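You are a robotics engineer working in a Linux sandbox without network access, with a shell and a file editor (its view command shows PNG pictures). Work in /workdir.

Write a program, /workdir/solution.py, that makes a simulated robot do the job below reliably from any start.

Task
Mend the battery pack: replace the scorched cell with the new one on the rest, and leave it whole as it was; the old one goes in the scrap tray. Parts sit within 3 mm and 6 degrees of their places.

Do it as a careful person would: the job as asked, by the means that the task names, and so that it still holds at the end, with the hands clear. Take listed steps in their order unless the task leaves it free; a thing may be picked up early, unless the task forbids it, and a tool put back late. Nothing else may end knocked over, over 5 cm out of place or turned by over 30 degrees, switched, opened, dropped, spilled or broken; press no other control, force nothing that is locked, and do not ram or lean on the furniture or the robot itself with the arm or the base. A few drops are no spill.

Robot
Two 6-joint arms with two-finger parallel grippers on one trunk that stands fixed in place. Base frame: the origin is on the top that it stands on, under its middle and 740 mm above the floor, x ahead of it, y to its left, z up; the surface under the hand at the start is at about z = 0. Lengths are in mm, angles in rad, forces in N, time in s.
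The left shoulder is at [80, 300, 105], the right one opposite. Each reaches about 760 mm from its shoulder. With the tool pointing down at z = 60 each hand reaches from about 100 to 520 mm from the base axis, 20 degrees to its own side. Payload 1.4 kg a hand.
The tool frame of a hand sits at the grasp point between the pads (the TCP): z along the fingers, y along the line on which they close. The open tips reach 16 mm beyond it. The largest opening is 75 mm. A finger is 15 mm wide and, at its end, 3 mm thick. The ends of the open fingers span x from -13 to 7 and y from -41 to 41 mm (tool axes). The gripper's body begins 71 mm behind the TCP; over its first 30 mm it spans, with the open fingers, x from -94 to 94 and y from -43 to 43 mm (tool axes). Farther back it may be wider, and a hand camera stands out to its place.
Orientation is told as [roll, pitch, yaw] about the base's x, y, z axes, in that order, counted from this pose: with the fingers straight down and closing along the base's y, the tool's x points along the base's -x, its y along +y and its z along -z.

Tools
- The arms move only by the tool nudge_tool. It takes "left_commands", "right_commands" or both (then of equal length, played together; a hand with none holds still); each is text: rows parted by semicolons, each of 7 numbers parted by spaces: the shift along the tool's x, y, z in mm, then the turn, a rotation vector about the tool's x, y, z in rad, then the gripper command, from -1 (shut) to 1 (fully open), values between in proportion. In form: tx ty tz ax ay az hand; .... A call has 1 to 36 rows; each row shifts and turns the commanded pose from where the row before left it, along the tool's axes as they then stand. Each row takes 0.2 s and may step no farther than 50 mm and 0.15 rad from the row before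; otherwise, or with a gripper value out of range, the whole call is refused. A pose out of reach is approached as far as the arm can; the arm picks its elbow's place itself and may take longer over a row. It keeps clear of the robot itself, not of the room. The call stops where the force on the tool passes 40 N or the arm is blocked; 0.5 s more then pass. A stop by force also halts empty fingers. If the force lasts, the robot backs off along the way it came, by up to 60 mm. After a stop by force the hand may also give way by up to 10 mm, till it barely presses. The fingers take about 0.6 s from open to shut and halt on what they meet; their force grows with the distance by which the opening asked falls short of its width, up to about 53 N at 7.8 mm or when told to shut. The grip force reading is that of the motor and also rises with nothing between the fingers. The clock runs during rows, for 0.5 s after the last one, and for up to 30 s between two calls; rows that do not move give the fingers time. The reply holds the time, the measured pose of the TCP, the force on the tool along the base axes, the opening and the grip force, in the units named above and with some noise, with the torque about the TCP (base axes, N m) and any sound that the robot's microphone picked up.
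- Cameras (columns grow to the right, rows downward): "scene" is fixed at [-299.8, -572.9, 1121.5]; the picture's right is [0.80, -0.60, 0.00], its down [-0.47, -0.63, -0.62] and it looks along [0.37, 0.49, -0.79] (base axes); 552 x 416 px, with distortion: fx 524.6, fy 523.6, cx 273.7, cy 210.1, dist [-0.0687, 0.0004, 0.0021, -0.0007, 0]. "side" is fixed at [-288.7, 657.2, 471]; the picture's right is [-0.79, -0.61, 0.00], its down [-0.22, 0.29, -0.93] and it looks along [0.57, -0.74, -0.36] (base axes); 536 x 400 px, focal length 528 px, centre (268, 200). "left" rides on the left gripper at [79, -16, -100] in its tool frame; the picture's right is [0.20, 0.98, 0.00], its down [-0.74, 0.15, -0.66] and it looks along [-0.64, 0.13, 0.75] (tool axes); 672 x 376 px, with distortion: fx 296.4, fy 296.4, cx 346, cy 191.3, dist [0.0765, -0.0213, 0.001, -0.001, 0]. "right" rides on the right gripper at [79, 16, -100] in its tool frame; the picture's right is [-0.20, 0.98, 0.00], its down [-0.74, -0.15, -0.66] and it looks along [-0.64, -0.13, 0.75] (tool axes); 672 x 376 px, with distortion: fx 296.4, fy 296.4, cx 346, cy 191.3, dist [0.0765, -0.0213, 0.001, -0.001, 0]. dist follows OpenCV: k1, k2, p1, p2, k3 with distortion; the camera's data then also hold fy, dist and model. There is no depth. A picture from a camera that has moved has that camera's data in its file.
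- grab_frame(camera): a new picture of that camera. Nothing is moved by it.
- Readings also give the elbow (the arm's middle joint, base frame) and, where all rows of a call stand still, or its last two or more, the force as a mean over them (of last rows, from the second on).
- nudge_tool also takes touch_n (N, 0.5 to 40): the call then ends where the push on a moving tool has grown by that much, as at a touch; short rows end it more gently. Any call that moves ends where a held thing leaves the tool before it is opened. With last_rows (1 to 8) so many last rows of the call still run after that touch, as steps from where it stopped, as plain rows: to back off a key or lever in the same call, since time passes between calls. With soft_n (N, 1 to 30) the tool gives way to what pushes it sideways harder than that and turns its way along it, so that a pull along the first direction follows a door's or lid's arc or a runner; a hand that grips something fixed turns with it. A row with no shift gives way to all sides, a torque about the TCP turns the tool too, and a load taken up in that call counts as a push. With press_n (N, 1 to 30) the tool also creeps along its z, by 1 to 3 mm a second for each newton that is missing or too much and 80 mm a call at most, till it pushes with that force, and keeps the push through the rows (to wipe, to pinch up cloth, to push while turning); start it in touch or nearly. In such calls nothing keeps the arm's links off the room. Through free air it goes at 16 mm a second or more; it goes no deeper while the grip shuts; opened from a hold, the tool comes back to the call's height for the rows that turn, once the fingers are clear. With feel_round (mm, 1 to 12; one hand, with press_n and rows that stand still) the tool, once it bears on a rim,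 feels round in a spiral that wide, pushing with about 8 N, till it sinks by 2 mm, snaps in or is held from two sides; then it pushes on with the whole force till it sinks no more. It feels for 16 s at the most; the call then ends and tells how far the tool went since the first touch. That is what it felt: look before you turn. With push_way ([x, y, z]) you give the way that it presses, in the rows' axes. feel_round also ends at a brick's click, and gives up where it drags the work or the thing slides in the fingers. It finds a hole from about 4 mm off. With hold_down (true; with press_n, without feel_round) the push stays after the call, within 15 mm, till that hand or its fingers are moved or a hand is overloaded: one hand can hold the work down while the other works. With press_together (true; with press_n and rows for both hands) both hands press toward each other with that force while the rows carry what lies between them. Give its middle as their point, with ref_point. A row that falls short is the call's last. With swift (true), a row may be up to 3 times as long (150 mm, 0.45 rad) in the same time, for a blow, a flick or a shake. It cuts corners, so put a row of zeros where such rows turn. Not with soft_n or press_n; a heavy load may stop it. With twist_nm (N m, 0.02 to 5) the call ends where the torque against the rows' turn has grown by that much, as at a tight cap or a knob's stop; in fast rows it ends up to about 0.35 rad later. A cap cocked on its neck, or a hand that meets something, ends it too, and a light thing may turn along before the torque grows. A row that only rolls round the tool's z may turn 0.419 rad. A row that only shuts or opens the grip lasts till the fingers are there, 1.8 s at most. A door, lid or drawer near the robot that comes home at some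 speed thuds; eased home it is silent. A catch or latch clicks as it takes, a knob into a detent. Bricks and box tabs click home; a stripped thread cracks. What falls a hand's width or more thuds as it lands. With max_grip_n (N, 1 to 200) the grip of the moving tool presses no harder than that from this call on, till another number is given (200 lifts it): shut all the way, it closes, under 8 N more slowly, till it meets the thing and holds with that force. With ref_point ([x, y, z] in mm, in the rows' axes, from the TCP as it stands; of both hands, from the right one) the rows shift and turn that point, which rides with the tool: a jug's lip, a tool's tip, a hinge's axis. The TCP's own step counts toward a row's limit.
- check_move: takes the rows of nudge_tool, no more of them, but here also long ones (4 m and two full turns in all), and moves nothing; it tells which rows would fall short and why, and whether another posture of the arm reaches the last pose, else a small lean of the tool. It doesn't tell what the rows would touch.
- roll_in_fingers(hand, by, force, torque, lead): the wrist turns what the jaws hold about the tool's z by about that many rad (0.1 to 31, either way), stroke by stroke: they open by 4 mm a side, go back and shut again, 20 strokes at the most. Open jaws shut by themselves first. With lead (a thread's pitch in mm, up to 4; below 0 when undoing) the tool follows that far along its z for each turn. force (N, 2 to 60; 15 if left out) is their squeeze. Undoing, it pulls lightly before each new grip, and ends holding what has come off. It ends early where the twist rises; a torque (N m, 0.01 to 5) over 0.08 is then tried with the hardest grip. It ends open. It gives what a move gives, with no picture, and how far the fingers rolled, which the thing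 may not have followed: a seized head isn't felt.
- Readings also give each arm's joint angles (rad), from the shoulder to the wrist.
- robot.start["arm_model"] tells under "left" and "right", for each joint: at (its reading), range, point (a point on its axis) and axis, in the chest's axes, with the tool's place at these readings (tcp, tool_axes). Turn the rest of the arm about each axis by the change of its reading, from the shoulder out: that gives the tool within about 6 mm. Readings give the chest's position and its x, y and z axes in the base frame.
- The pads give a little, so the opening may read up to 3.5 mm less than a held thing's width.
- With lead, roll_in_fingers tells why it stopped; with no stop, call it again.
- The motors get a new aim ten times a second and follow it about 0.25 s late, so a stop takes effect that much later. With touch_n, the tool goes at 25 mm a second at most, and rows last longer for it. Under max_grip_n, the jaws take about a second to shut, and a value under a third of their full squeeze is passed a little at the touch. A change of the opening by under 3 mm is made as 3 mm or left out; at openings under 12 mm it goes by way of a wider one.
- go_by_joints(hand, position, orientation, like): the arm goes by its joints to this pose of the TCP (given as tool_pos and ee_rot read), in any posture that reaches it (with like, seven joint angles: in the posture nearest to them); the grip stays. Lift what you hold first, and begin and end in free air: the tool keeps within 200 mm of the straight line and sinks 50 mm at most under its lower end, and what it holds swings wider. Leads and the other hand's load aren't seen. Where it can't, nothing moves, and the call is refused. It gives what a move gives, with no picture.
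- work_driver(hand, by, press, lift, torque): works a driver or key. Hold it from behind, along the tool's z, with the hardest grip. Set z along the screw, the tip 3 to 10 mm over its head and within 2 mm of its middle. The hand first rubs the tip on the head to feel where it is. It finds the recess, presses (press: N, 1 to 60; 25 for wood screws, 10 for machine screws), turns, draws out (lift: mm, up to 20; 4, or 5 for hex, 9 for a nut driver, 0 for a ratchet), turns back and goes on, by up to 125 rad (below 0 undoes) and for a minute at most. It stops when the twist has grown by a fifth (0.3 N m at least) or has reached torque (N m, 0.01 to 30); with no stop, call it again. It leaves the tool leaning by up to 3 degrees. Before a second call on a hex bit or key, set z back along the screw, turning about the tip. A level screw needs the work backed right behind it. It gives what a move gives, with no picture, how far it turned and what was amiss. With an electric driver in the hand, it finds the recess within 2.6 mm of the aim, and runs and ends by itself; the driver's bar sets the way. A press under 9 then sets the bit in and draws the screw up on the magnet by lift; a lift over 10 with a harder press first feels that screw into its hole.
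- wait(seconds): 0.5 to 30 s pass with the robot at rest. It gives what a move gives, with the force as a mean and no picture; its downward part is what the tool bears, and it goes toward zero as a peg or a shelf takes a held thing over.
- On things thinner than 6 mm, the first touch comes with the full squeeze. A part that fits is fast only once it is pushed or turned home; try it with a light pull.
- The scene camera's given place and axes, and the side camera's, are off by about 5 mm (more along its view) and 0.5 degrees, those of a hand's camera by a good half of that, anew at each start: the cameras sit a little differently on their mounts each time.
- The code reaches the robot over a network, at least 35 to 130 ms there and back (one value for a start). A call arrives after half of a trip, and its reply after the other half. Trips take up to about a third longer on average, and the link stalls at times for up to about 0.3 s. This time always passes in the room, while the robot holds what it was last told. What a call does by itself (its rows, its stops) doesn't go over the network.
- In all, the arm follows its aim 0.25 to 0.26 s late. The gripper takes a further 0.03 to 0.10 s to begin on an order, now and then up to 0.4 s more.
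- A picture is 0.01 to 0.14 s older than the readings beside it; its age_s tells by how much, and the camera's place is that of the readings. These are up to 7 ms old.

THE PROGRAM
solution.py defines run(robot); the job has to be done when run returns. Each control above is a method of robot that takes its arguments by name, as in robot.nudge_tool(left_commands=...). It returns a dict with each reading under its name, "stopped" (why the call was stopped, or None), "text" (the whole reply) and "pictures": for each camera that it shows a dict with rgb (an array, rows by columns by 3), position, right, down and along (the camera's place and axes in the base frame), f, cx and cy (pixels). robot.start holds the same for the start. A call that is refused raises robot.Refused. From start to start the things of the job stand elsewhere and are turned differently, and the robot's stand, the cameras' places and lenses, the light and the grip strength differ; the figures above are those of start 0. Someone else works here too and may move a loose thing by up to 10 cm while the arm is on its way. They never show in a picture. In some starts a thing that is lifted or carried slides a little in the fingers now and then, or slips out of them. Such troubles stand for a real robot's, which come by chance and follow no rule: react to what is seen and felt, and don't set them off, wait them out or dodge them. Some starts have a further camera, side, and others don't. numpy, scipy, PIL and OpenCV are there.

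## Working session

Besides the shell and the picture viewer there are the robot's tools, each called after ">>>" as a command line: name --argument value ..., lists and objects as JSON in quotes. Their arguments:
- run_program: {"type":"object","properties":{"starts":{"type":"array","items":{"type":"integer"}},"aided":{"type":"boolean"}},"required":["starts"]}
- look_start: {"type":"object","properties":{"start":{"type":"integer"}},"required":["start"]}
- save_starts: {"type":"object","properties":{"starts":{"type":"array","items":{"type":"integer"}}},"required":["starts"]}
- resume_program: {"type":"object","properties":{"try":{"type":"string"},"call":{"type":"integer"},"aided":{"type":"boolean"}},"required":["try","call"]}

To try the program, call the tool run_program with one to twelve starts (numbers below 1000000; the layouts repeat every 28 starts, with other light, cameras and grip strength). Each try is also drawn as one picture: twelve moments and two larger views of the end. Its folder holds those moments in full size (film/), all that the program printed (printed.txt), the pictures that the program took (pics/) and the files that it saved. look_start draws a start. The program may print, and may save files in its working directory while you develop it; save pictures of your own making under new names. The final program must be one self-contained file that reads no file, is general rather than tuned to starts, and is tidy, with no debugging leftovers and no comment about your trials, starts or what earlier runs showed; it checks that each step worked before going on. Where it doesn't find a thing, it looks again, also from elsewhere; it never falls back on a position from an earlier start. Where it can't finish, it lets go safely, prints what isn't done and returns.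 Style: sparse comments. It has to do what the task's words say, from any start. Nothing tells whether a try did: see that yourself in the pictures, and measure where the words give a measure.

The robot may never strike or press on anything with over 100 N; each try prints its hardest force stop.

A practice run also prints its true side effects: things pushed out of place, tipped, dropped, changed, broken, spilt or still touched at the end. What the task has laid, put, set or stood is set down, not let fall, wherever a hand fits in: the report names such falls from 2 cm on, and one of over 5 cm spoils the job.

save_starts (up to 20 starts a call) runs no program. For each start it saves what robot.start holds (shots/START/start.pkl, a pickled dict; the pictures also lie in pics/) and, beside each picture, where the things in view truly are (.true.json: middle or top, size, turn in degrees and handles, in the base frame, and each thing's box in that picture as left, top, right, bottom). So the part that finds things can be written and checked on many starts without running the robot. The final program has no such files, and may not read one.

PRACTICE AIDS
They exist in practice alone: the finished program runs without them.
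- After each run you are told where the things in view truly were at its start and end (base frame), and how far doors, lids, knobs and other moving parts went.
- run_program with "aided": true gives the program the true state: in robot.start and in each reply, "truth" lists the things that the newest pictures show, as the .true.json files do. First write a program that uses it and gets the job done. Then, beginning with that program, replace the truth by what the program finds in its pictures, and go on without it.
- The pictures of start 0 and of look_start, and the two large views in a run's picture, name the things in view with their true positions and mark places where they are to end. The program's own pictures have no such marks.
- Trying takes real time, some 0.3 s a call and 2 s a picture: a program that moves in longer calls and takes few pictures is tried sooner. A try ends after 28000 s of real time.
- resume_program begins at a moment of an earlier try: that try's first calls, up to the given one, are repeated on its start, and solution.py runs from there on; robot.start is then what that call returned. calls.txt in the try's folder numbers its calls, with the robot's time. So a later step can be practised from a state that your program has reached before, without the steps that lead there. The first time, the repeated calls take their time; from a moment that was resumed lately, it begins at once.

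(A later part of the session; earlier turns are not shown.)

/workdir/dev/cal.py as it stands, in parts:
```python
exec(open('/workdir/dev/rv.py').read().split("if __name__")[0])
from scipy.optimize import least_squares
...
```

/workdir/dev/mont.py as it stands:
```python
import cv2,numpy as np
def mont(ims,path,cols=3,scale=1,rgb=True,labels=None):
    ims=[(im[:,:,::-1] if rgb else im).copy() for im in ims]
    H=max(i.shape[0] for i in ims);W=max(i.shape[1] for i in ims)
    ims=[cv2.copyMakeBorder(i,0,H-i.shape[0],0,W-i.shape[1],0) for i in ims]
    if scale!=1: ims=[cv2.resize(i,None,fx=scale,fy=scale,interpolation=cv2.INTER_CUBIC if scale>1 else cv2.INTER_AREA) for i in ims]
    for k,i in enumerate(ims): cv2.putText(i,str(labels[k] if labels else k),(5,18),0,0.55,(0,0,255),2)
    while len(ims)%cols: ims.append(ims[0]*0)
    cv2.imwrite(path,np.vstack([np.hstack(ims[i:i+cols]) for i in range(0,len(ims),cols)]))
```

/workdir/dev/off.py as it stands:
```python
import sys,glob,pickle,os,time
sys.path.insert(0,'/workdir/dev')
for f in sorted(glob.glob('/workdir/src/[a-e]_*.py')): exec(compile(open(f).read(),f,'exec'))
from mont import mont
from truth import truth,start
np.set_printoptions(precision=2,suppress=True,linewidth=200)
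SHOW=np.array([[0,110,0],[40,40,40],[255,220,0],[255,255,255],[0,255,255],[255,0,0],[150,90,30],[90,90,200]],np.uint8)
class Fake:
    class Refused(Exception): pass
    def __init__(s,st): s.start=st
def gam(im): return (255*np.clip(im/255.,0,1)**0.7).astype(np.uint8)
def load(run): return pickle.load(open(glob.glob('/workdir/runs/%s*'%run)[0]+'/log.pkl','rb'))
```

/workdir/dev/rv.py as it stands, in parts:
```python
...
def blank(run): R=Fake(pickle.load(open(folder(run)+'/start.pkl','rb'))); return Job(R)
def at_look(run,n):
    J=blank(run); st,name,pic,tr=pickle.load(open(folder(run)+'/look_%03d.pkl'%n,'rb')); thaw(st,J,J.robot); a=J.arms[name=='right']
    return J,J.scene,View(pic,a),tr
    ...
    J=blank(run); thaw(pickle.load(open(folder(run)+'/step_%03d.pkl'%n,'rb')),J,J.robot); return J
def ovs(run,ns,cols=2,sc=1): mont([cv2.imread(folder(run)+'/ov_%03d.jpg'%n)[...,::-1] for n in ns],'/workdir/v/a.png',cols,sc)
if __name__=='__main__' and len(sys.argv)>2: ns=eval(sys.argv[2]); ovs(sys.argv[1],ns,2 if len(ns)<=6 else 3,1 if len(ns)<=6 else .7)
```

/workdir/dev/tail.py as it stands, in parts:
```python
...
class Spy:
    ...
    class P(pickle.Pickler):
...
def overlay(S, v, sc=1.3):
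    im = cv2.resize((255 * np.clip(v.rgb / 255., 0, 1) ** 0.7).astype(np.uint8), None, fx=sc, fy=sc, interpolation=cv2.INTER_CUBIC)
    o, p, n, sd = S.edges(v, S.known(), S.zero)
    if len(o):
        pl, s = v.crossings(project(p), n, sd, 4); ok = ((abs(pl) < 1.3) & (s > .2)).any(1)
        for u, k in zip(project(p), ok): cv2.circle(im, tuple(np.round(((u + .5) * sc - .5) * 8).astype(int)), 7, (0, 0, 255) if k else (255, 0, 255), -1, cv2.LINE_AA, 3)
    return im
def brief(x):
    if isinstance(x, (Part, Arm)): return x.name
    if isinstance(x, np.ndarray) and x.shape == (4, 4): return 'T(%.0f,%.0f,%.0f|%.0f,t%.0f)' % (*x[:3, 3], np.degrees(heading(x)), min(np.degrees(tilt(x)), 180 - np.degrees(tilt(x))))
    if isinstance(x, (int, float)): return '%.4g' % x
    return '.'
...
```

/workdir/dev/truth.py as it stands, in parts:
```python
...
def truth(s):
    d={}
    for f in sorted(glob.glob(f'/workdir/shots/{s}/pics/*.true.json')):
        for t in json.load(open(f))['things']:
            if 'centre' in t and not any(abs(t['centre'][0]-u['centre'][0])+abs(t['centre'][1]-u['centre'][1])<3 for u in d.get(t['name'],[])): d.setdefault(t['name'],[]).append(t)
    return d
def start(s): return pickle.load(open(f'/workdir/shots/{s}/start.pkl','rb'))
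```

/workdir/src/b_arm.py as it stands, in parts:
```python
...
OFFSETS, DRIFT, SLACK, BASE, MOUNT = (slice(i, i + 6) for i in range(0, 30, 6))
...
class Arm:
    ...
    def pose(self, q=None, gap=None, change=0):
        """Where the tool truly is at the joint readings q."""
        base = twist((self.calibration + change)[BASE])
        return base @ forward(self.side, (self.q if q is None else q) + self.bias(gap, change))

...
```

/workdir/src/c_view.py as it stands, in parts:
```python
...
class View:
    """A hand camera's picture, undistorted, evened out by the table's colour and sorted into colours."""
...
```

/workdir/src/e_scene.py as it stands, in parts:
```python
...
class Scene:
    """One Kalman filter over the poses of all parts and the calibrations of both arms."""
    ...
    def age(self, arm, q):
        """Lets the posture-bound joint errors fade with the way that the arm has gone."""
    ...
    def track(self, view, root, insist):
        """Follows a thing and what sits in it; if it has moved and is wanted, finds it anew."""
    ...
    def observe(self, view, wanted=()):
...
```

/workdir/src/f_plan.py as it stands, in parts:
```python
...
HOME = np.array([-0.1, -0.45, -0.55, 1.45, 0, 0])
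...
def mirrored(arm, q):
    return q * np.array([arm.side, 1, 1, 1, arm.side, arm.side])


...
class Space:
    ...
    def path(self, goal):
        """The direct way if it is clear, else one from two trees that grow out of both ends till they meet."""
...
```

```bash
cd /workdir; cat src/g_*.py; ls runs | tail -30; ls runs/027*
```

```text
# ---------------------------------------------------------------- the job

SURVEY = [(-0.15, 1.95), (0.25, 1.0), (0, -1.0), (0.1, -1.9)]
RELAY = 12
TRAY_SEATS = [(0, shift(z=13) @ turn(Z, angle)) for angle in np.arange(12) * np.pi / 6]


class Job:
    def __init__(self, robot):
        self.robot = robot
        self.arms = left, right = [Arm(robot, 'left', 1), Arm(robot, 'right', -1)]
        left.other, right.other = right, left
        self.scene = Scene(self.arms)
        self.done = set()

    # Looking

    def snapshot(self, arm):
        return View(self.robot.grab_frame(camera=arm.name)['pictures'][arm.name], arm)

    def look(self, arm, part):
        view = self.snapshot(arm)
        self.scene.observe(view, [self.scene.root(part)])
        return view

    def confirm(self, arm, part):
        view, root = self.look(arm, part), self.scene.root(part)
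        if root.seen is not view:
            root.seen = None
            raise Setback('the %s is not where it was' % root.name)

    def survey(self, wanted, pictures=None):
        """Looks all over the table from above."""
        scene = self.scene
        views = [View(pictures[arm.name], arm) for arm in self.arms if pictures]
        for arm in self.arms:
            self.go_home(arm)
        for arm in self.arms:
            for wrist in SURVEY:
                arm.follow([mirrored(arm, np.r_[-0.65, -0.25, -0.27, 1.48, wrist])], 40)
                views.append(self.snapshot(arm))
            self.go_home(arm)
        for view in views:
            scene.observe(view, [scene.shell] * (scene.shell in wanted))
        for view in views:
            scene.age(view.arm, view.q)
            for part in wanted:
                if part is not scene.shell:
                    scene.track(view, part, part.seen is None)
            scene.chart(view)

    def view_of(self, point, eyes):
        """Looks at a point from a side other than those of the earlier looks."""
        cost, *plan = plan_view(self.scene, point, eyes)
        if cost > UNFIT:
            raise Setback('there is no place to look from')
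        arm, q = plan
        self.go_home(arm.other)
        self.travel(arm, q)
        eyes.append((arm.pose() @ arm.mount)[:3, 3])
        return arm

    def find(self, part):
        part, eyes = self.scene.root(part), []
        while part.seen is None and part.local is not None and len(eyes) < 3:
            self.look(self.view_of(self.scene.pose(part)[:3, 3], eyes), part)
        if part.seen is None:
            self.survey([part])
        if part.seen is None:
            raise Setback('the %s is not to be seen' % part.name)

    def inspect(self):
        """Tells which bay holds the scorched cell, which way each cell points, and the connector's side."""
        scene, eyes = self.scene, []
        votes = np.zeros((len(BAYS) + 1, 3, HIDDEN + 1))

        def count(view, xs, ys, z):
            points = apply(inverse(scene.camera(view)) @ scene.pose(scene.shell), list(itertools.product(xs, ys, [z])))
            return np.bincount(view.colour_at(project(points)), minlength=HIDDEN + 1) / len(points)

        for x in (0, 70, -70, 0):
            view = self.snapshot(self.view_of(apply(scene.pose(scene.shell), [x, 0, 12]), eyes))
            scene.observe(view)
            for i, bay in enumerate(BAYS):
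                votes[i] += [count(view, bay[0, 3] + np.linspace(*span, 8), (-3, 0, 3), 20.5)
                             for span in ((-20, 20), (27, 31), (-31, -27))]
            votes[-1, 1:] += [count(view, range(-15, 16), (24 * s, 28 * s), 9.5) for s in (1, -1)]
            seen = votes[:-1, :, :HIDDEN].sum(2)
            teal = votes[:-1, 0, TEAL] / (seen[:, 0] + 0.01)
            ways = votes[:-1, 1, RED] / (seen[:, 1] + 0.01) - votes[:-1, 2, RED] / (seen[:, 2] + 0.01)
            if seen.min() < 0.5 or (teal < 0.3).sum() != 1 or abs(ways).min() < 0.3:
                continue
            for cell, i in zip([scene.old] + scene.cells, np.argsort(teal)):
                cell.seat = BAYS[i] @ turn(Z, np.pi * (ways[i] < 0))
                scene.put(cell, scene.shell, cell.seat, SEATED * [4, 1, 1, 1, 1, 1])
            scene.new.seat = scene.old.seat
            side = votes[-1, 1, YELLOW] - votes[-1, 2, YELLOW]
            if abs(side) > 0.1:
                scene.put(scene.plug, scene.shell, turn(Z, np.pi * (side < 0)), SEATED)
            return scene.track(view, scene.shell, True)
        raise Setback('the scorched cell was not made out')

    # Moving

    def travel(self, arm, q):
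        if q is None:
            raise Setback('a pose is out of reach')
        arm.follow(Space(self.scene, arm, max(arm.width, arm.opening)).path(q), 25 if self.scene.load(arm) else 38)

    def go_home(self, arm):
        if not arm.in_step:
            arm.reset_aim()
        if abs(arm.q - mirrored(arm, HOME)).max() > 0.1:
            arm.opening = 0
            self.travel(arm, mirrored(arm, HOME))

    def over(self, arm, T, height):
        """A load comes and goes straight up and down, an empty hand along its fingers."""
        return (raised if self.scene.load(arm) else backed)(T, height)

    def rise(self, arm, height=HOVER):
        goals = (self.over(arm, arm.pose(), height * share) for share in (1, 0.8, 0.6, 0.4))
        arm.line(next((goal for goal in goals if arm.joints(goal) is not None), arm.pose()), 12, free=False)

    def hover(self, arm, part, tool, height=HOVER):
        """Brings the tool over its pose in the part's frame, following the part by sight."""
        scene = self.scene
        high = arm.joints(self.over(arm, scene.pose(part) @ tool, height + 25))
        extra = 25 * (not scene.load(arm) and Space(scene, arm, arm.opening).cost(high) < 2)
        for _ in range(4):
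            self.travel(arm, arm.joints(self.over(arm, scene.pose(part) @ tool, height + extra)))
            self.confirm(arm, part)
            goal = scene.pose(part) @ tool
            if Space(scene, arm, arm.width, scene.shell, True, part).work(goal, exits=()) > UNFIT:
                raise Setback('the %s has to be reached another way' % part.name)
            error = offset(self.over(arm, goal, height + extra), arm.pose())
            if norm(error[:3]) < 12 and norm(error[3:]) < 0.1:
                return
        raise Setback('the hand did not come to rest over the %s' % part.name)

    def descend(self, arm, part, tool, height, tolerance):
        arm.line(self.over(arm, self.scene.pose(part) @ tool, height), 12)
        self.confirm(arm, part)
        goal = self.over(arm, self.scene.pose(part) @ tool, height)
        if norm(offset(arm.pose(), goal)[:3]) > 12:
            raise Setback('the %s has moved' % part.name)
        arm.settle(goal, tolerance)

    # Handling

    def grasp(self, arm, part, grasp, local):
        scene = self.scene
        arm.opening = opening_for(part, local)
        self.hover(arm, part, grasp)
        self.descend(arm, part, grasp, 22, 1.2)
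        arm.line(scene.pose(part) @ grasp, 8)
        arm.settle(scene.pose(part) @ grasp, 1.5, tries=3)
        error = offset(scene.pose(part), arm.pose() @ inverse(grasp))
        if norm(error[:3]) > 4:
            raise Setback('the fingers did not get round the %s' % part.name)
        arm.grip(0)
        if not -4 < arm.width - part.width(inverse(local)) < 2:
            arm.held_width = 0
            raise Setback('the fingers missed the %s' % part.name)
        scene.shake(scene.root(part), 1.5)
        error = offset(arm.pose() @ inverse(grasp), scene.pose(part))
        scene.put(part, arm, local @ twist(error * [1, 0, 1, 0, 1, 0]), IN_HAND / 2)

    def release(self, arm, parent, local, spread):
        part = self.scene.load(arm)
        arm.send([arm.q + arm.leading(0)])
        self.scene.put(part, parent, local, spread)
        arm.grip(min(arm.width + 14, 75))
        self.rise(arm)

    def goal_cost(self, arm, part, local, base, seats):
        return min(plan_place(self.scene, arm, part, local, base, seats)[0], RELAY) if seats else 0

    def pick(self, part, base=None, seats=()):
        """Takes a loose part, if possible so that it can go straight to one of the seats."""
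        self.find(part)
        cost, *plan = plan_pick(self.scene, part, self.scene.pose(part),
                                lambda arm, local: self.goal_cost(arm, part, local, base, seats))
        if cost > UNFIT:
            part.seen = None
            raise Setback('the %s is out of reach' % part.name)
        self.go_home(plan[0].other)
        self.grasp(plan[0], part, *plan[1:])
        self.rise(plan[0])

    def hold_down(self, arm, hold):
        pack, arm.opening = self.scene.shell, 0
        self.hover(arm, pack, hold)
        self.descend(arm, pack, hold, 12, 1.2)
        goal = self.scene.pose(pack) @ hold
        arm.line(raised(goal, -2), 6, free=False)
        arm.push(-HOLDING_FORCE, rows=5)
        if norm(arm.pose()[:3, 3] - goal[:3, 3]) > 10:
            raise Setback('the holding fingers slid off')

    def pull_out(self, part, spans, base=None, seats=()):
        """One hand holds the pack down while the other pulls the part out of its seat."""
        scene = self.scene
        self.find(scene.shell)
        cost, *plan = cheapest(plan_pull(scene, part, arm, spans,
                                         lambda hand, local: self.goal_cost(hand, part, local, base, seats) / 6)
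                               for arm in self.arms)
        if cost > UNFIT:
            raise Setback('both hands do not fit in at the %s' % part.name)
        puller, grasp, local, hold = plan
        self.go_home(puller)
        self.hold_down(puller.other, hold)
        self.grasp(puller, part, grasp, local)
        q, start, puller.sounds = puller.q, puller.pose()[2, 3], ''
        for force in np.linspace(0, PULLING_FORCE, 8)[2:]:
            puller.push(force, q, 2)
            if puller.pose()[2, 3] > start + 8:
                break
        else:
            self.release(puller, scene.shell, part.seat, 3 * SEATED)
            raise Setback('the %s sits too tight' % part.name)
        self.rise(puller, max(start + HOVER - puller.pose()[2, 3], 5))
        puller.other.push(0)
        self.rise(puller.other)
        scene.shake(scene.shell, 3)
        self.look(puller.other, scene.shell)

    def lay_down(self, arm, base, seat):
        """Sets the held part down on the table or in the tray."""
        scene, part = self.scene, self.scene.load(arm)
        if base:
            self.hover(arm, base, seat @ inverse(part.local))
        else:
            self.travel(arm, arm.joints(raised(seat @ inverse(part.local), HOVER)))
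            self.look(arm, part)
        goal = scene.pose(base) @ seat @ inverse(part.local)
        arm.line(raised(goal, 8), 10)
        arm.settle(raised(goal, 8), 2.5, apply(part.local, part.ends()), 3)
        arm.line(raised(goal, -5), 5, free=False)
        error = offset(scene.pose(base) @ seat, scene.pose(part))
        if error[2] > 7:
            raise Setback('something lies under the %s' % part.name)
        self.release(arm, None, scene.pose(base) @ seat @ twist(error * [1, 1, 0, 0, 0, 1]),
                     ON_TABLE * part.play * [0.05, 0.05, 1, 1, 1, 0.1])
        self.look(arm, part)

    def park(self, part, base=None, seats=()):
        """Lays the held part on bare table, from where it can go on to one of the seats."""
        scene, arm = self.scene, part.parent
        self.go_home(arm.other)
        space, options = Space(scene, arm, arm.width + 14, alone=True), []
        near = scene.pose(part)
        if seats:
            near = shift(330) @ turn(Z, heading(near))
        elif part in scene.clips:
            near = scene.pose(scene.shell) @ shift(2.2 * part.seat[0, 3])
        for cost, spot in free_spots(scene, part, near)[:2000]:
            if len(options) == 40:
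                break
            cost += space.work(spot @ inverse(part.local))
            if cost < UNFIT:
                options.append((cost, spot))
        if seats:
            options = [(cost + plan_pick(scene, part, spot, lambda hand, local: self.goal_cost(hand, part, local, base, seats))[0], spot)
                       for cost, spot in options]
        cost, *spot = cheapest(options)
        if cost > UNFIT:
            raise Setback('there is no room to put the %s down' % part.name)
        self.lay_down(arm, None, *spot)

    def fetch(self, part, base, seats):
        """Gets the part into a hand that can take it to a seat, by way of the table if need be."""
        for _ in range(4):
            if part.parent not in self.arms:
                self.find(base)
                self.pick(part, base, seats)
            cost, *seat = plan_place(self.scene, part.parent, part, part.local, base, seats)
            if cost < RELAY:
                self.go_home(part.parent.other)
                return part.parent, *seat
            self.park(part, base, seats)
        raise Setback('no grasp takes the %s to its place' % part.name)

    def lower(self, arm, part, seat, entry, clearance):
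        """Lowers the held part so that it is exactly over its seat at the height where it enters."""
        goal = self.scene.pose(self.scene.shell) @ seat @ inverse(part.local)
        q = arm.joints(raised(goal, entry))
        if q is None:
            raise Setback('a pose is out of reach')
        q[1] += clearance / jacobian(arm.side, q)[2, 1]
        arm.line(arm.pose(q), 10)
        arm.settle(arm.pose(q), 0.5, apply(part.local, part.ends()), 8)
        arm.dip(clearance + 4, 4)

    def misfit(self, part, seat):
        """How far the part's ends are from their places in the pack."""
        pose = inverse(self.scene.pose(self.scene.shell) @ seat) @ self.scene.pose(part)
        return apply(pose, part.ends()) - part.ends()

    def press_in(self, arm, part, seat, force):
        goal = self.scene.pose(self.scene.shell) @ seat @ inverse(part.local)
        arm.sounds = ''
        arm.line(goal, 4, free=False)
        q = arm.q
        for share in (0.4, 0.7, 1):
            if not arm.sounds:
                arm.push(-force * share, q, 2)
        arm.push(-3)
        self.scene.shake(self.scene.shell, 1)

    # Steps

    def unclip(self, clip):
        self.pull_out(clip, [(-76, 76, 25)])

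    def take_out_old_cell(self):
        scene = self.scene
        spans = [(cell.seat[0, 3] - 22, cell.seat[0, 3] + 22, 21) for cell in scene.cells]
        self.pull_out(scene.old, spans, scene.tray, TRAY_SEATS)

    def scrap_old_cell(self):
        scene = self.scene
        arm, seat = self.fetch(scene.old, scene.tray, TRAY_SEATS)
        self.lay_down(arm, scene.tray, seat)
        self.done.add(scene.old)

    def insert_new_cell(self):
        scene, cell = self.scene, self.scene.new
        arm, seat = self.fetch(cell, scene.shell, [(0, cell.seat)])
        self.hover(arm, scene.shell, seat @ inverse(cell.local))
        self.descend(arm, scene.shell, seat @ inverse(cell.local), 22, 2)
        self.lower(arm, cell, seat, 12, 7)
        self.press_in(arm, cell, seat, SEATING_FORCE)
        self.look(arm, scene.shell)
        if self.misfit(cell, seat)[:, 2].max() > 2.5:
            raise Setback('the new cell did not go home')
        self.release(arm, scene.shell, seat, SEATED * [4, 1, 4, 1, 10, 1])
        self.done.add(cell)

    def close_lid(self):
        scene, lid = self.scene, self.scene.lid
        arm, seat = self.fetch(lid, scene.shell, [(0, lid.seat)])
        space = Space(scene, arm, arm.width, alone=True)
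        asides = [shift(y=y) @ seat @ inverse(lid.local) for y in (-45, 45)]
        _, aside = cheapest((space.work(scene.pose(scene.shell) @ T) + 3 * (T @ arm.mount)[1, 3] * np.sign(T[1, 3]) / 45, T) for T in asides)
        self.hover(arm, scene.shell, aside, 35)
        arm.line(raised(scene.pose(scene.shell) @ seat @ inverse(lid.local), 30), 12)
        self.lower(arm, lid, seat, 8, 10)
        self.press_in(arm, lid, seat, 8)
        self.look(arm, lid)
        if self.misfit(lid, seat)[:, 2].max() > 2.2:
            raise Setback('the lid did not go on')
        self.release(arm, scene.shell, seat, SEATED)
        self.done.add(lid)

    def clip_on(self, clip):
        scene = self.scene
        turned = heading(inverse(scene.pose(scene.shell)) @ scene.pose(clip))
        seats = [(1 - np.cos(turned + flip), clip.seat @ turn(Z, flip)) for flip in (0, np.pi)]
        arm, seat = self.fetch(clip, scene.shell, seats)
        self.hover(arm, scene.shell, seat @ inverse(clip.local))
        self.lower(arm, clip, seat, 22, 7)
        self.descend(arm, scene.shell, seat @ inverse(clip.local), 8, 0.8)
        self.press_in(arm, clip, seat, SEATING_FORCE)
        if not arm.sounds:
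            raise Setback('a clip did not snap home')
        self.release(arm, scene.shell, seat, SEATED * 3)
        self.done.add(clip)

    def next_step(self):
        """What is to be done next, in words and as a function; None when all is done."""
        scene = self.scene
        held = next((part for part in scene.parts if part.parent in self.arms), None)
        if scene.new not in self.done:
            if held in [scene.lid] + scene.clips:
                return 'put the %s aside' % held.name, lambda: self.park(held)
            for clip in scene.clips:
                if clip.parent is scene.shell:
                    return 'take off a clip', lambda: self.unclip(clip)
            if scene.lid.parent is scene.shell:
                return 'take off the lid', lambda: self.pick(scene.lid)
            if scene.old.seat is None:
                return 'find the scorched cell', self.inspect
            if scene.old.parent is scene.shell:
                return 'take out the scorched cell', self.take_out_old_cell
            if scene.old not in self.done:
                return 'lay the scorched cell in the tray', self.scrap_old_cell
            return 'put in the new cell', self.insert_new_cell
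        if scene.lid not in self.done:
            return 'put on the lid', self.close_lid
        for clip in sorted(scene.clips, key=lambda clip: clip is not held):
            if clip not in self.done:
                return 'put on a clip', lambda: self.clip_on(clip)

    def recover(self):
        """After a setback: notes what was lost, and brings both hands up into free air."""
        scene = self.scene
        for arm in sorted(self.arms, key=lambda arm: not scene.load(arm)):
            part = scene.load(arm)
            if part and arm.width < arm.held_width - 5:
                T = scene.pose(part)
                scene.put(part, None, part.resting(shift(*T[:3, 3]) @ turn(Z, heading(T))), ON_TABLE * part.play)
                arm.held_width = 0
            try:
                if not scene.load(arm) and arm.opening == 0 and arm.width > 5:
                    arm.grip(min(arm.width + 14, 75))
                low = HOVER + 25 - arm.pose()[2, 3]
                if low > 5:
                    self.rise(arm, low)
            except Setback:
                pass
            if not arm.in_step:
                arm.reset_aim()
        if scene.shell.local is not None:
            scene.shake(scene.shell, 3)

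    def run(self):
        scene = self.scene
        self.survey([scene.shell, scene.tray, scene.new], self.robot.start['pictures'])
        self.work()

    def work(self):
        setbacks = 0
        while (step := self.next_step()) and setbacks < 8:
            try:
                step[1]()
            except Setback as setback:
                print('Trying again to %s: %s.' % (step[0], setback))
                setbacks += 1
                self.recover()
        for arm in self.arms:
            self.go_home(arm)
        print('Not done: %s.' % step[0] if step else 'The pack is mended.')


def run(robot):
    Job(robot).run()
004_start1
005_start1
006_start1
007_start1
008_start1
009_start1
010_start1
011_start1
012_start1
013_start1
014_start1
015_start1
016_start1
017_start1
018_start1
019_start1
020_start1
021_start1
022_start1
022_start24
023_start1
025_start1
026_start11
026_start12
026_start14
026_start20
026_start21
026_start23
026_start7
027_start1
calls.pkl
calls.txt
film
film.png
look_006.pkl
look_008.pkl
look_010.pkl
look_012.pkl
look_015.pkl
look_017.pkl
look_019.pkl
look_021.pkl
look_024.pkl
look_028.pkl
look_030.pkl
look_032.pkl
look_041.pkl
look_043.pkl
look_045.pkl
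look_053.pkl
look_056.pkl
look_059.pkl
look_061.pkl
look_063.pkl
look_065.pkl
look_067.pkl
look_069.pkl
look_071.pkl
look_073.pkl
look_075.pkl
notes.txt
ov_024.jpg
ov_028.jpg
ov_030.jpg
ov_032.jpg
ov_041.jpg
ov_043.jpg
ov_045.jpg
ov_053.jpg
ov_056.jpg
ov_059.jpg
ov_061.jpg
ov_063.jpg
ov_065.jpg
ov_067.jpg
ov_069.jpg
ov_071.jpg
ov_073.jpg
ov_075.jpg
pics
printed.txt
solution.py
start.pkl
step_022.pkl
step_038.pkl
step_051.pkl
step_053.pkl
step_059.pkl
step_063.pkl
step_067.pkl
step_071.pkl
step_075.pkl
```

```bash
cd /workdir; cat > dev/sv.py <<'E'
exec(open('/workdir/dev/rv.py').read().split("if __name__")[0])
run=sys.argv[1]
J=blank(run); S=J.scene; views=[View(J.robot.start['pictures'][a.name],a) for a in J.arms]
for n in eval(sys.argv[2]):
    K,_,v,tr=at_look(run,n); v.arm=J.arms[v.arm.name=='right']; views.append(v)
acc=Scene.accept
def acc2(s,view,fitted,P):
    acc(s,view,fitted,P); a=view.arm; sd=np.sqrt(s.P.diagonal()[a.slot])
    print(views.index(view),a.name[0],'%-22s'%'+'.join(k.name[:4] for k in fitted[2] if k),'%.2f'%fitted[2][None],np.degrees(a.calibration[OFFSETS]).round(1),np.degrees(sd[OFFSETS]).round(1),(a.calibration[BASE]*[1,1,1,57,57,57]).round(1),(a.calibration[MOUNT]*[1,1,1,57,57,57]).round(1),brief(s.pose(s.shell)) if s.shell.local is not None else '')
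Scene.accept=acc2
for a in J.arms: a.q=mirrored(a,HOME)
wanted=[S.shell,S.tray,S.new]
for view in views: S.observe(view,[S.shell])
for view in views:
    S.age(view.arm,view.q)
    for part in wanted[1:]: S.track(view,part,part.seen is None)
mont([overlay(S,v) for v in views],'/workdir/v/a.png',3,.6)
E
python3 dev/sv.py 027 "[6,8,10,12,15,17,19,21]"
```

```text
0 l left                   0.78 [ 0.   0.  -0.8  0.3  0.1  0. ] [1.1 1.1 0.9 0.5 0.3 0.5] [0. 0. 0. 0. 0. 0.] [ 0.   0.5  2.6  0.1 -0.   0. ] 
1 r righ                   0.73 [ 0.  -0.  -0.1 -0.2 -1.  -0.7] [1.1 1.1 0.9 0.5 0.4 0.5] [0. 0. 0. 0. 0. 0.] [ 0.2  0.   0.4 -0.1  0.   0. ] 
2 l left                   0.95 [-0.  -0.5 -1.2  0.6  0.   0.1] [1.1 0.9 0.8 0.3 0.3 0.2] [ 0.  0.  0.  0.  0. -0.] [-0.1 -0.3  2.1  0.1  0.   0.1] 
2 l lid+clip+clip          0.78 [-0.   0.5  0.4  0.4 -0.1  0.1] [1.1 0.7 0.7 0.3 0.3 0.2] [ -0.1  -0.2 -11.8   1.1  -0.   -0. ] [-0.4 -2.4  6.1  0.4 -0.   0.5] T(211,-57,0|-30,t0)
3 l lid+clip+clip          0.74 [-0.1  1.5 -0.4  0.7 -0.2  0.1] [1.1 0.7 0.6 0.3 0.3 0.2] [ -0.2  -0.7 -11.4   1.7  -0.3  -0. ] [-0.1 -2.1  4.1  0.9 -0.5  0.9] T(218,-55,0|-31,t0)
4 l left                   0.90 [-0.1 -0.8  0.5  0.6 -0.2  0.3] [1.1 0.3 0.5 0.2 0.2 0.2] [ -0.2  -0.7 -14.8   2.2   0.6  -0. ] [ 1.1 -0.1  5.3  0.9 -0.7  0.8] T(215,-56,0|-32,t0)
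5 l left                   0.89 [-0.1 -0.9  0.6  0.6 -0.2  0.4] [1.1 0.3 0.5 0.2 0.2 0.2] [ -0.2  -0.7 -15.    2.3   0.7  -0. ] [ 1.2  0.1  5.3  0.9 -0.7  0.8] T(214,-56,0|-32,t0)
6 r righ                   0.83 [ 0.  -0.5 -0.4  0.  -0.8 -0.5] [1.1 0.9 0.8 0.3 0.3 0.3] [0. 0. 0. 0. 0. 0.] [ 1.  -1.   0.  -0.   0.1  0. ] T(214,-56,0|-32,t0)
6 r lid+clip+clip          0.85 [ 0.8 -0.3 -0.9  0.2 -0.7 -0.6] [0.8 0.8 0.7 0.3 0.3 0.2] [-0.8 -6.   6.5  0.4  0.5  0.1] [ 1.2 -0.8 -1.6 -0.3  0.2 -0. ] T(212,-50,0|-32,t0)
7 r clip+lid               0.90 [ 0.8 -1.1 -0.9  0.1 -0.8 -0.6] [0.8 0.7 0.6 0.3 0.3 0.2] [-0.6 -6.5  2.4  0.8  0.1  0.1] [ 1.1 -0.6 -1.6 -0.5  0.1  0.1] T(211,-49,0|-32,t0)
8 r lid                    0.95 [ 0.9 -1.1 -0.9  0.1 -0.8 -0.6] [0.7 0.7 0.6 0.3 0.3 0.2] [-0.7 -6.5  2.3  0.9  0.1  0.1] [ 1.1 -0.5 -1.7 -0.5  0.1  0.2] T(211,-50,0|-32,t0)
9 r righ                   0.70 [ 0.9  0.3 -1.2  0.1 -0.8 -0.5] [0.7 0.3 0.5 0.2 0.2 0.2] [-0.7 -6.6  5.4  1.  -0.5  0.1] [ 1.6 -1.9 -1.8 -0.6  0.   0.1] T(211,-49,0|-32,t0)
2 l scra                   1.00 [-0.6 -1.   0.7  0.6 -0.3  0.4] [0.7 0.3 0.5 0.2 0.2 0.2] [  0.6   5.8 -14.6   2.2   0.5  -0.1] [ 1.5  0.   5.3  0.8 -0.8  0.9] T(211,-49,0|-32,t0)
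2 l new                    0.93 [-0.6 -1.   0.7  0.6 -0.3  0.4] [0.7 0.3 0.5 0.2 0.2 0.2] [  0.6   5.9 -14.2   2.3   0.5  -0.1] [ 1.5 -0.   5.3  0.8 -0.8  0.9] T(211,-49,0|-32,t0)
3 l scra                   1.00 [-0.6 -0.9  0.7  0.5 -0.3  0.4] [0.7 0.3 0.5 0.2 0.2 0.2] [  0.6   5.3 -13.6   2.5   0.5  -0.2] [ 1.7  0.4  5.2  1.  -1.   1.1] T(211,-50,0|-33,t0)
6 r new                    0.92 [ 0.9  0.3 -1.3  0.2 -0.8 -0.5] [0.7 0.3 0.5 0.2 0.2 0.2] [-1.2 -6.9  5.1  1.  -0.5  0.1] [ 1.5 -1.9 -1.8 -0.6  0.1  0.1] T(210,-50,0|-33,t0)
8 r scra                   1.00 [ 0.9  0.3 -1.2  0.2 -0.8 -0.5] [0.7 0.3 0.5 0.2 0.2 0.2] [-1.  -7.3  5.8  0.8 -0.4  0.1] [ 1.6 -2.  -1.7 -0.6  0.   0.1] T(211,-50,-0|-33,t0)
9 r scra                   1.00 [ 0.9  0.3 -1.2  0.2 -0.8 -0.5] [0.7 0.3 0.5 0.2 0.2 0.2] [-1.  -7.2  5.9  0.7 -0.4  0.1] [ 1.5 -2.  -1.8 -0.6  0.1  0. ] T(211,-50,0|-32,t0)
```

```bash
cd /workdir; cat dev/truth.py; head -c 1500 truth.txt; cat dev/p2.py; ls shots | wc -l
```

```text
import json,glob,pickle
def truth(s):
    d={}
    for f in sorted(glob.glob(f'/workdir/shots/{s}/pics/*.true.json')):
        for t in json.load(open(f))['things']:
            if 'centre' in t and not any(abs(t['centre'][0]-u['centre'][0])+abs(t['centre'][1]-u['centre'][1])<3 for u in d.get(t['name'],[])): d.setdefault(t['name'],[]).append(t)
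    return d
def start(s): return pickle.load(open(f'/workdir/shots/{s}/start.pkl','rb'))
0
    battery lid [128.0, 0.0, 15.0] [296.0, 34.0, 19.0] -81.0 0
    battery shell [135.0, 2.0, 8.0] [296.0, 47.0, 16.0] -81.0 0
    cell [338.0, 193.0, 9.0] [65.0, 18.0, 18.0] 94.0 0
    leaflet [517.0, 4.0, 133.0] [420.0, 193.0, 265.0] -93.0 0
    lid clip [112.0, 103.0, 15.0] [18.0, 41.0, 26.0] -81.0 0
    lid clip [145.0, -102.0, 15.0] [18.0, 41.0, 26.0] -81.0 0
    rest [270.0, 260.0, 7.0] [80.0, 50.0, 14.0] -90.0 0
    scrap tray [300.0, -164.0, 14.0] [120.0, 90.0, 28.0] -54.0 0
    other: ['blue keycap', 'green keycap', 'keycap board', 'purple keycap', 'red keycap', 'switch plate', 'yellow keycap']
1
    battery lid [217.0, -20.0, 15.0] [296.0, 34.0, 19.0] -35.0 0
    battery shell [221.0, -15.0, 8.0] [296.0, 47.0, 16.0] -35.0 0
    cell [72.0, 129.0, 9.0] [65.0, 18.0, 18.0] 25.0 0
    leaflet [523.0, -34.0, 133.0] [420.0, 193.0, 265.0] -89.0 0
    lid clip [132.0, 39.0, 15.0] [18.0, 41.0, 26.0] -35.0 0
    lid clip [303.0, -79.0, 15.0] [18.0, 41.0, 26.0] -35.0 0
    rest [270.0, 260.0, 7.0] [80.0, 50.0, 14.0] -90.0 0
    scrap tray [286.0, -288.0, 14.0] [120.0, 90.0, 28.0] -125.0 0
    other: ['blue keycap', 'keycap board', 'orange keycap', 'purple keycap', 'red keycap', 'switch plate', 'thumb nut']
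2
    battery lid [362.0, -137.0, 15.0] [296.0, 34.0, 19.0] -58.0 0
    battery shell [368.0, -134.0, 8.0] [296.0, 47.0, 16.0] -58.0 0
    cell [323.0, 219.0, 9.0] [65.0, 18.0, 18.0] 2.0 0
    leaflet [592.0, -139.0, 133.0] [420.0, 193.0, 265.0] -89.0 0
    lid clip [308.0# kinematic dry run of the task logic
exec(open('/workdir/dev/p1.py').read().split("if __name__")[0].replace("exec(open('/workdir/dev/off.py').read().replace('[a-e]_','[a-f]_'))","exec(open('/workdir/dev/off.py').read().replace('[a-e]_','[a-g]_'))"))
import traceback
ROWS=[0]; LOG=[]
def follow(s,path,pace=30,free=True):
    P=[s.pose(q)[:3,3] for q in [s.q]+list(path)]; ROWS[0]+=norm(np.diff(P,axis=0)).sum()/pace+6; s.q=path[-1].copy(); s.width=s.held_width or s.opening
Arm.follow=follow
Arm.send=lambda s,*a,**k:None
Arm.settle=lambda s,*a,**k:True
def dip(s,d,rows=3): s.q=s.q+np.eye(6)[1]*d/-jacobian(s.side,s.q)[2,1]
Arm.dip=dip
def push(s,f,q=None,rows=3):
    if f>14: s.q=s.joints(raised(s.pose(),9))
    if f<-20: s.sounds='snap'
Arm.push=push
def grip(s,o): s.opening=o; s.width=o or s.expect; s.held_width=0 if o else s.width
Arm.grip=grip
Arm.reset_aim=lambda s:setattr(s,'in_step',True)
g0=Job.grasp
def grasp(s,arm,part,g,l): arm.expect=part.width(inverse(l))-1; LOG.append('%s:%s%s'%(part.name[:3],arm.name[0],ang(g))); g0(s,arm,part,g,l)
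Job.grasp=grasp
l0=Job.lay_down
def lay(s,arm,base,seat): LOG.append('>%.0f,%.0f'%tuple((s.scene.pose(base)@seat)[:2,3])); l0(s,arm,base,seat)
Job.lay_down=lay
def look(s,arm,part): s.scene.root(part).seen=1; return 1
Job.look=look
def inspect(s):
    S=s.scene; s.view_of(S.pose(S.shell)[:3,3],[]); order=list(RNG.permutation(4)); f=np.pi*RNG.integers(2)
    for c,i in zip([S.old]+S.cells,order): c.seat=BAYS[i]@turn(Z,f); S.put(c,S.shell,c.seat,SEATED)
    S.new.seat=S.old.seat
Job.inspect=inspect
Job.survey=lambda s,*a:None
p0=Space.path
def path(s,goal):
    t=time.time(); p=p0(s,goal); w=max(s.cost(q) for q in p)
    if time.time()-t>.5 or w>2.5: LOG.append('[path %.1fs %.1f]'%(time.time()-t,w))
    return p
Space.path=path
for s in eval(sys.argv[1]):
    RNG=np.random.default_rng(s+(int(sys.argv[2]) if len(sys.argv)>2 else 0)); S=fake(s); J=Job(Fake(start(s))); J.scene,J.arms=S,S.arms; LOG.clear(); ROWS[0]=0; t=time.time()
    for p in S.parts: p.seen=1
    try: J.work()
    except Exception: print(traceback.format_exc()[-700:])
    print(s,'%.0fs cpu, %.0fs moving'%(time.time()-t,ROWS[0]*.2),' '.join(LOG))
28
```

```bash
cd /workdir; cat > dev/lay.py <<'E'
import sys; sys.path.insert(0,'/workdir/dev')
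from truth import *
import numpy as np, cv2
from mont import mont
ims=[]
for s in range(28):
    d=truth(s); im=np.full((250,330,3),255,np.uint8)
    px=lambda p:(int(165-p[1]/4),int(215-p[0]/4))
    for c in ((0,0),(60,300),(60,-300)): cv2.circle(im,px(c),13,(150,150,150),-1)
    for n,ts in d.items():
        for t in ts:
            a=np.radians(t.get('turn',t.get('turn_deg',0)) or 0); sz=t['size']; R=np.array([[np.cos(a),-np.sin(a)],[np.sin(a),np.cos(a)]])
            P=np.array([(-1,-1),(1,-1),(1,1),(-1,1)])*sz[:2]/2@R.T+t['centre'][:2]
            col={'battery lid':(0,0,0),'lid clip':(220,170,0),'cell':(0,170,120),'scrap tray':(220,0,0),'leaflet':(0,0,255),'rest':(200,0,200)}.get(n,(170,170,170))
            cv2.polylines(im,[np.int32([px(p) for p in P])],True,col,1)
    cv2.putText(im,str(s),(4,20),0,.7,(0,0,0),2); cv2.rectangle(im,(0,0),(329,249),(0,0,0)); ims.append(im)
mont(ims,'/workdir/v/a.png',6,1)
print(truth(1)['battery lid'])
E
python3 dev/lay.py; cat dev/p1.py
```

```text
[{'name': 'battery lid', 'centre': [217.0, -20.0, 15.0], 'size': [296.0, 34.0, 19.0], 'yaw': -35.0, 'tilt': 0, 'foot_top_z': [6.0, 25.0]}]
# offline reach test from the truth
exec(open('/workdir/dev/off.py').read().replace('[a-e]_','[a-f]_'))
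def flat(t,z=0): return shift(t['centre'][0],t['centre'][1],z)@turn(Z,np.radians(t['yaw']))
def fake(s):
    R=Fake(start(s)); arms=[Arm(R,'left',1),Arm(R,'right',-1)]; arms[0].other,arms[1].other=arms[::-1]
    for a in arms: a.q=mirrored(a,HOME)
    S=Scene(arms); t=truth(s)
    S.put(S.shell,None,flat(t['battery lid'][0]),SEATED); S.put(S.tray,None,flat(t['scrap tray'][0]),SEATED); S.put(S.new,None,flat(t['cell'][0],t['cell'][0]['centre'][2]),SEATED)
    tall=norm(MAP)<60
    for l in t.get('leaflet',[]):
        p=apply(inverse(flat(l)),MAP); tall|=(abs(p[...,0])<215)&(p[...,1]>-100)&(p[...,1]<400)
    S.from_tall=distance_to(tall)-distance_to(~tall); S.bare=~tall&(MAP[...,0]>0)&(MAP[...,0]<700)&(abs(MAP[...,1])<480)
    for a in (1,-1): S.bare&=norm(MAP-[60,300*a,0])>120
    for r in t.get('rest',[]): p=apply(inverse(flat(r)),MAP); S.bare&=~((abs(p[...,0])<45)&(abs(p[...,1])<30))
    return S
def ang(T): 
    z=T[:3,2]; return '(%+.0f,%+.0f)'%(np.degrees(np.arctan2(-z[0],-z[2])),np.degrees(np.arcsin(z[1])))
if __name__=='__main__':
  for s in eval(sys.argv[1]):
    S=fake(s); t0=time.time(); out=[]
    def pull(part,spots):
        r=cheapest(plan_pull(S,part,a,spots,lambda a,l:0) for a in S.arms)
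        if len(r)==1: return 'NONE'
        c,a,g,l,h=r; return '%.1f %s%s d%.0f%s'%(c,a.name[0],ang(g),abs((h@shift(-2,0,16))[0,3]-part.local[0,3]),ang(h))
    for c in S.clips: out.append(pull(c,[(-85,85,25)]))
    for c in S.clips:
        out.append('%.1f'%min(plan_place(S,a,c,l,S.shell,[(0,c.seat)])[0] for a in S.arms for g,l in grasps(c)))
    for c in S.clips: c.local=c.parent=None
    out.append('lid %.1f'%plan_pick(S,S.lid,S.pose(S.lid),lambda a,l:0)[0]); S.lid.local=S.lid.parent=None
    print(s,' | '.join(out),'%.1fs'%(time.time()-t0)); out=[]
    for b in BAYS:
        S.put(S.old,S.shell,b,SEATED)
        out.append(pull(S.old,[(o[0,3]-23,o[0,3]+23,21) for o in BAYS if o is not b]))
    print('    ',' | '.join(out)); out=[]
    for b in BAYS:
      for f in (0,np.pi):
        r=plan_pick(S,S.new,S.pose(S.new),lambda a,l:min(plan_place(S,a,S.new,l,S.shell,[(0,b@turn(Z,f))])[0],20)); out.append('%.1f'%r[0])
    print('     new',' '.join(out),r[1].name if len(r)>1 else '',ang(r[2]) if len(r)>1 else '')
```

View /workdir/v/a.png

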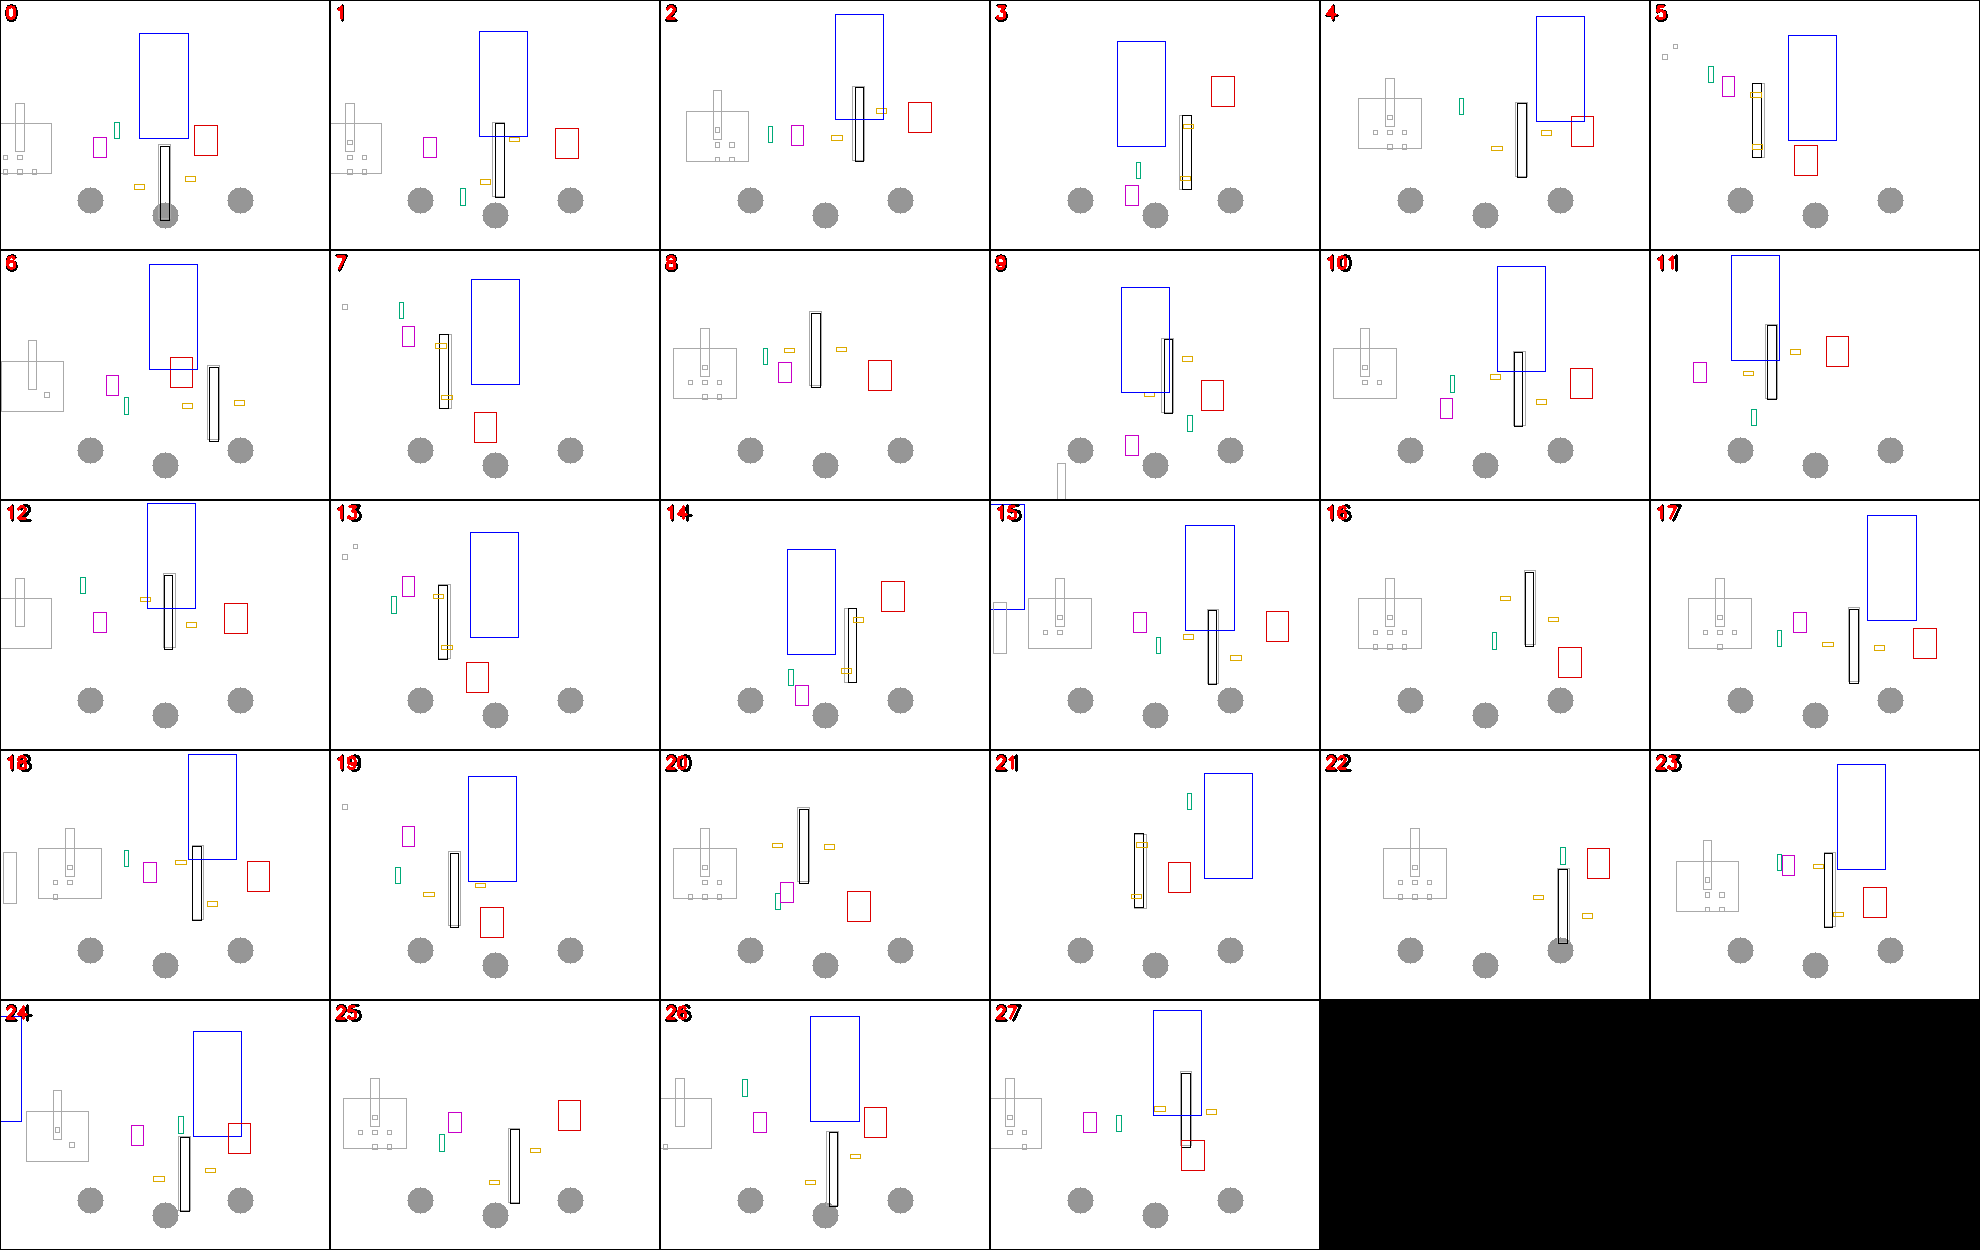

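```bash
cd /workdir; sed -i "s/t.get('turn',t.get('turn_deg',0)) or 0/t['yaw']/; s/,6,1)/,6,.8)/" dev/lay.py; python3 dev/lay.py >/dev/null
```

```text
(no output)
```

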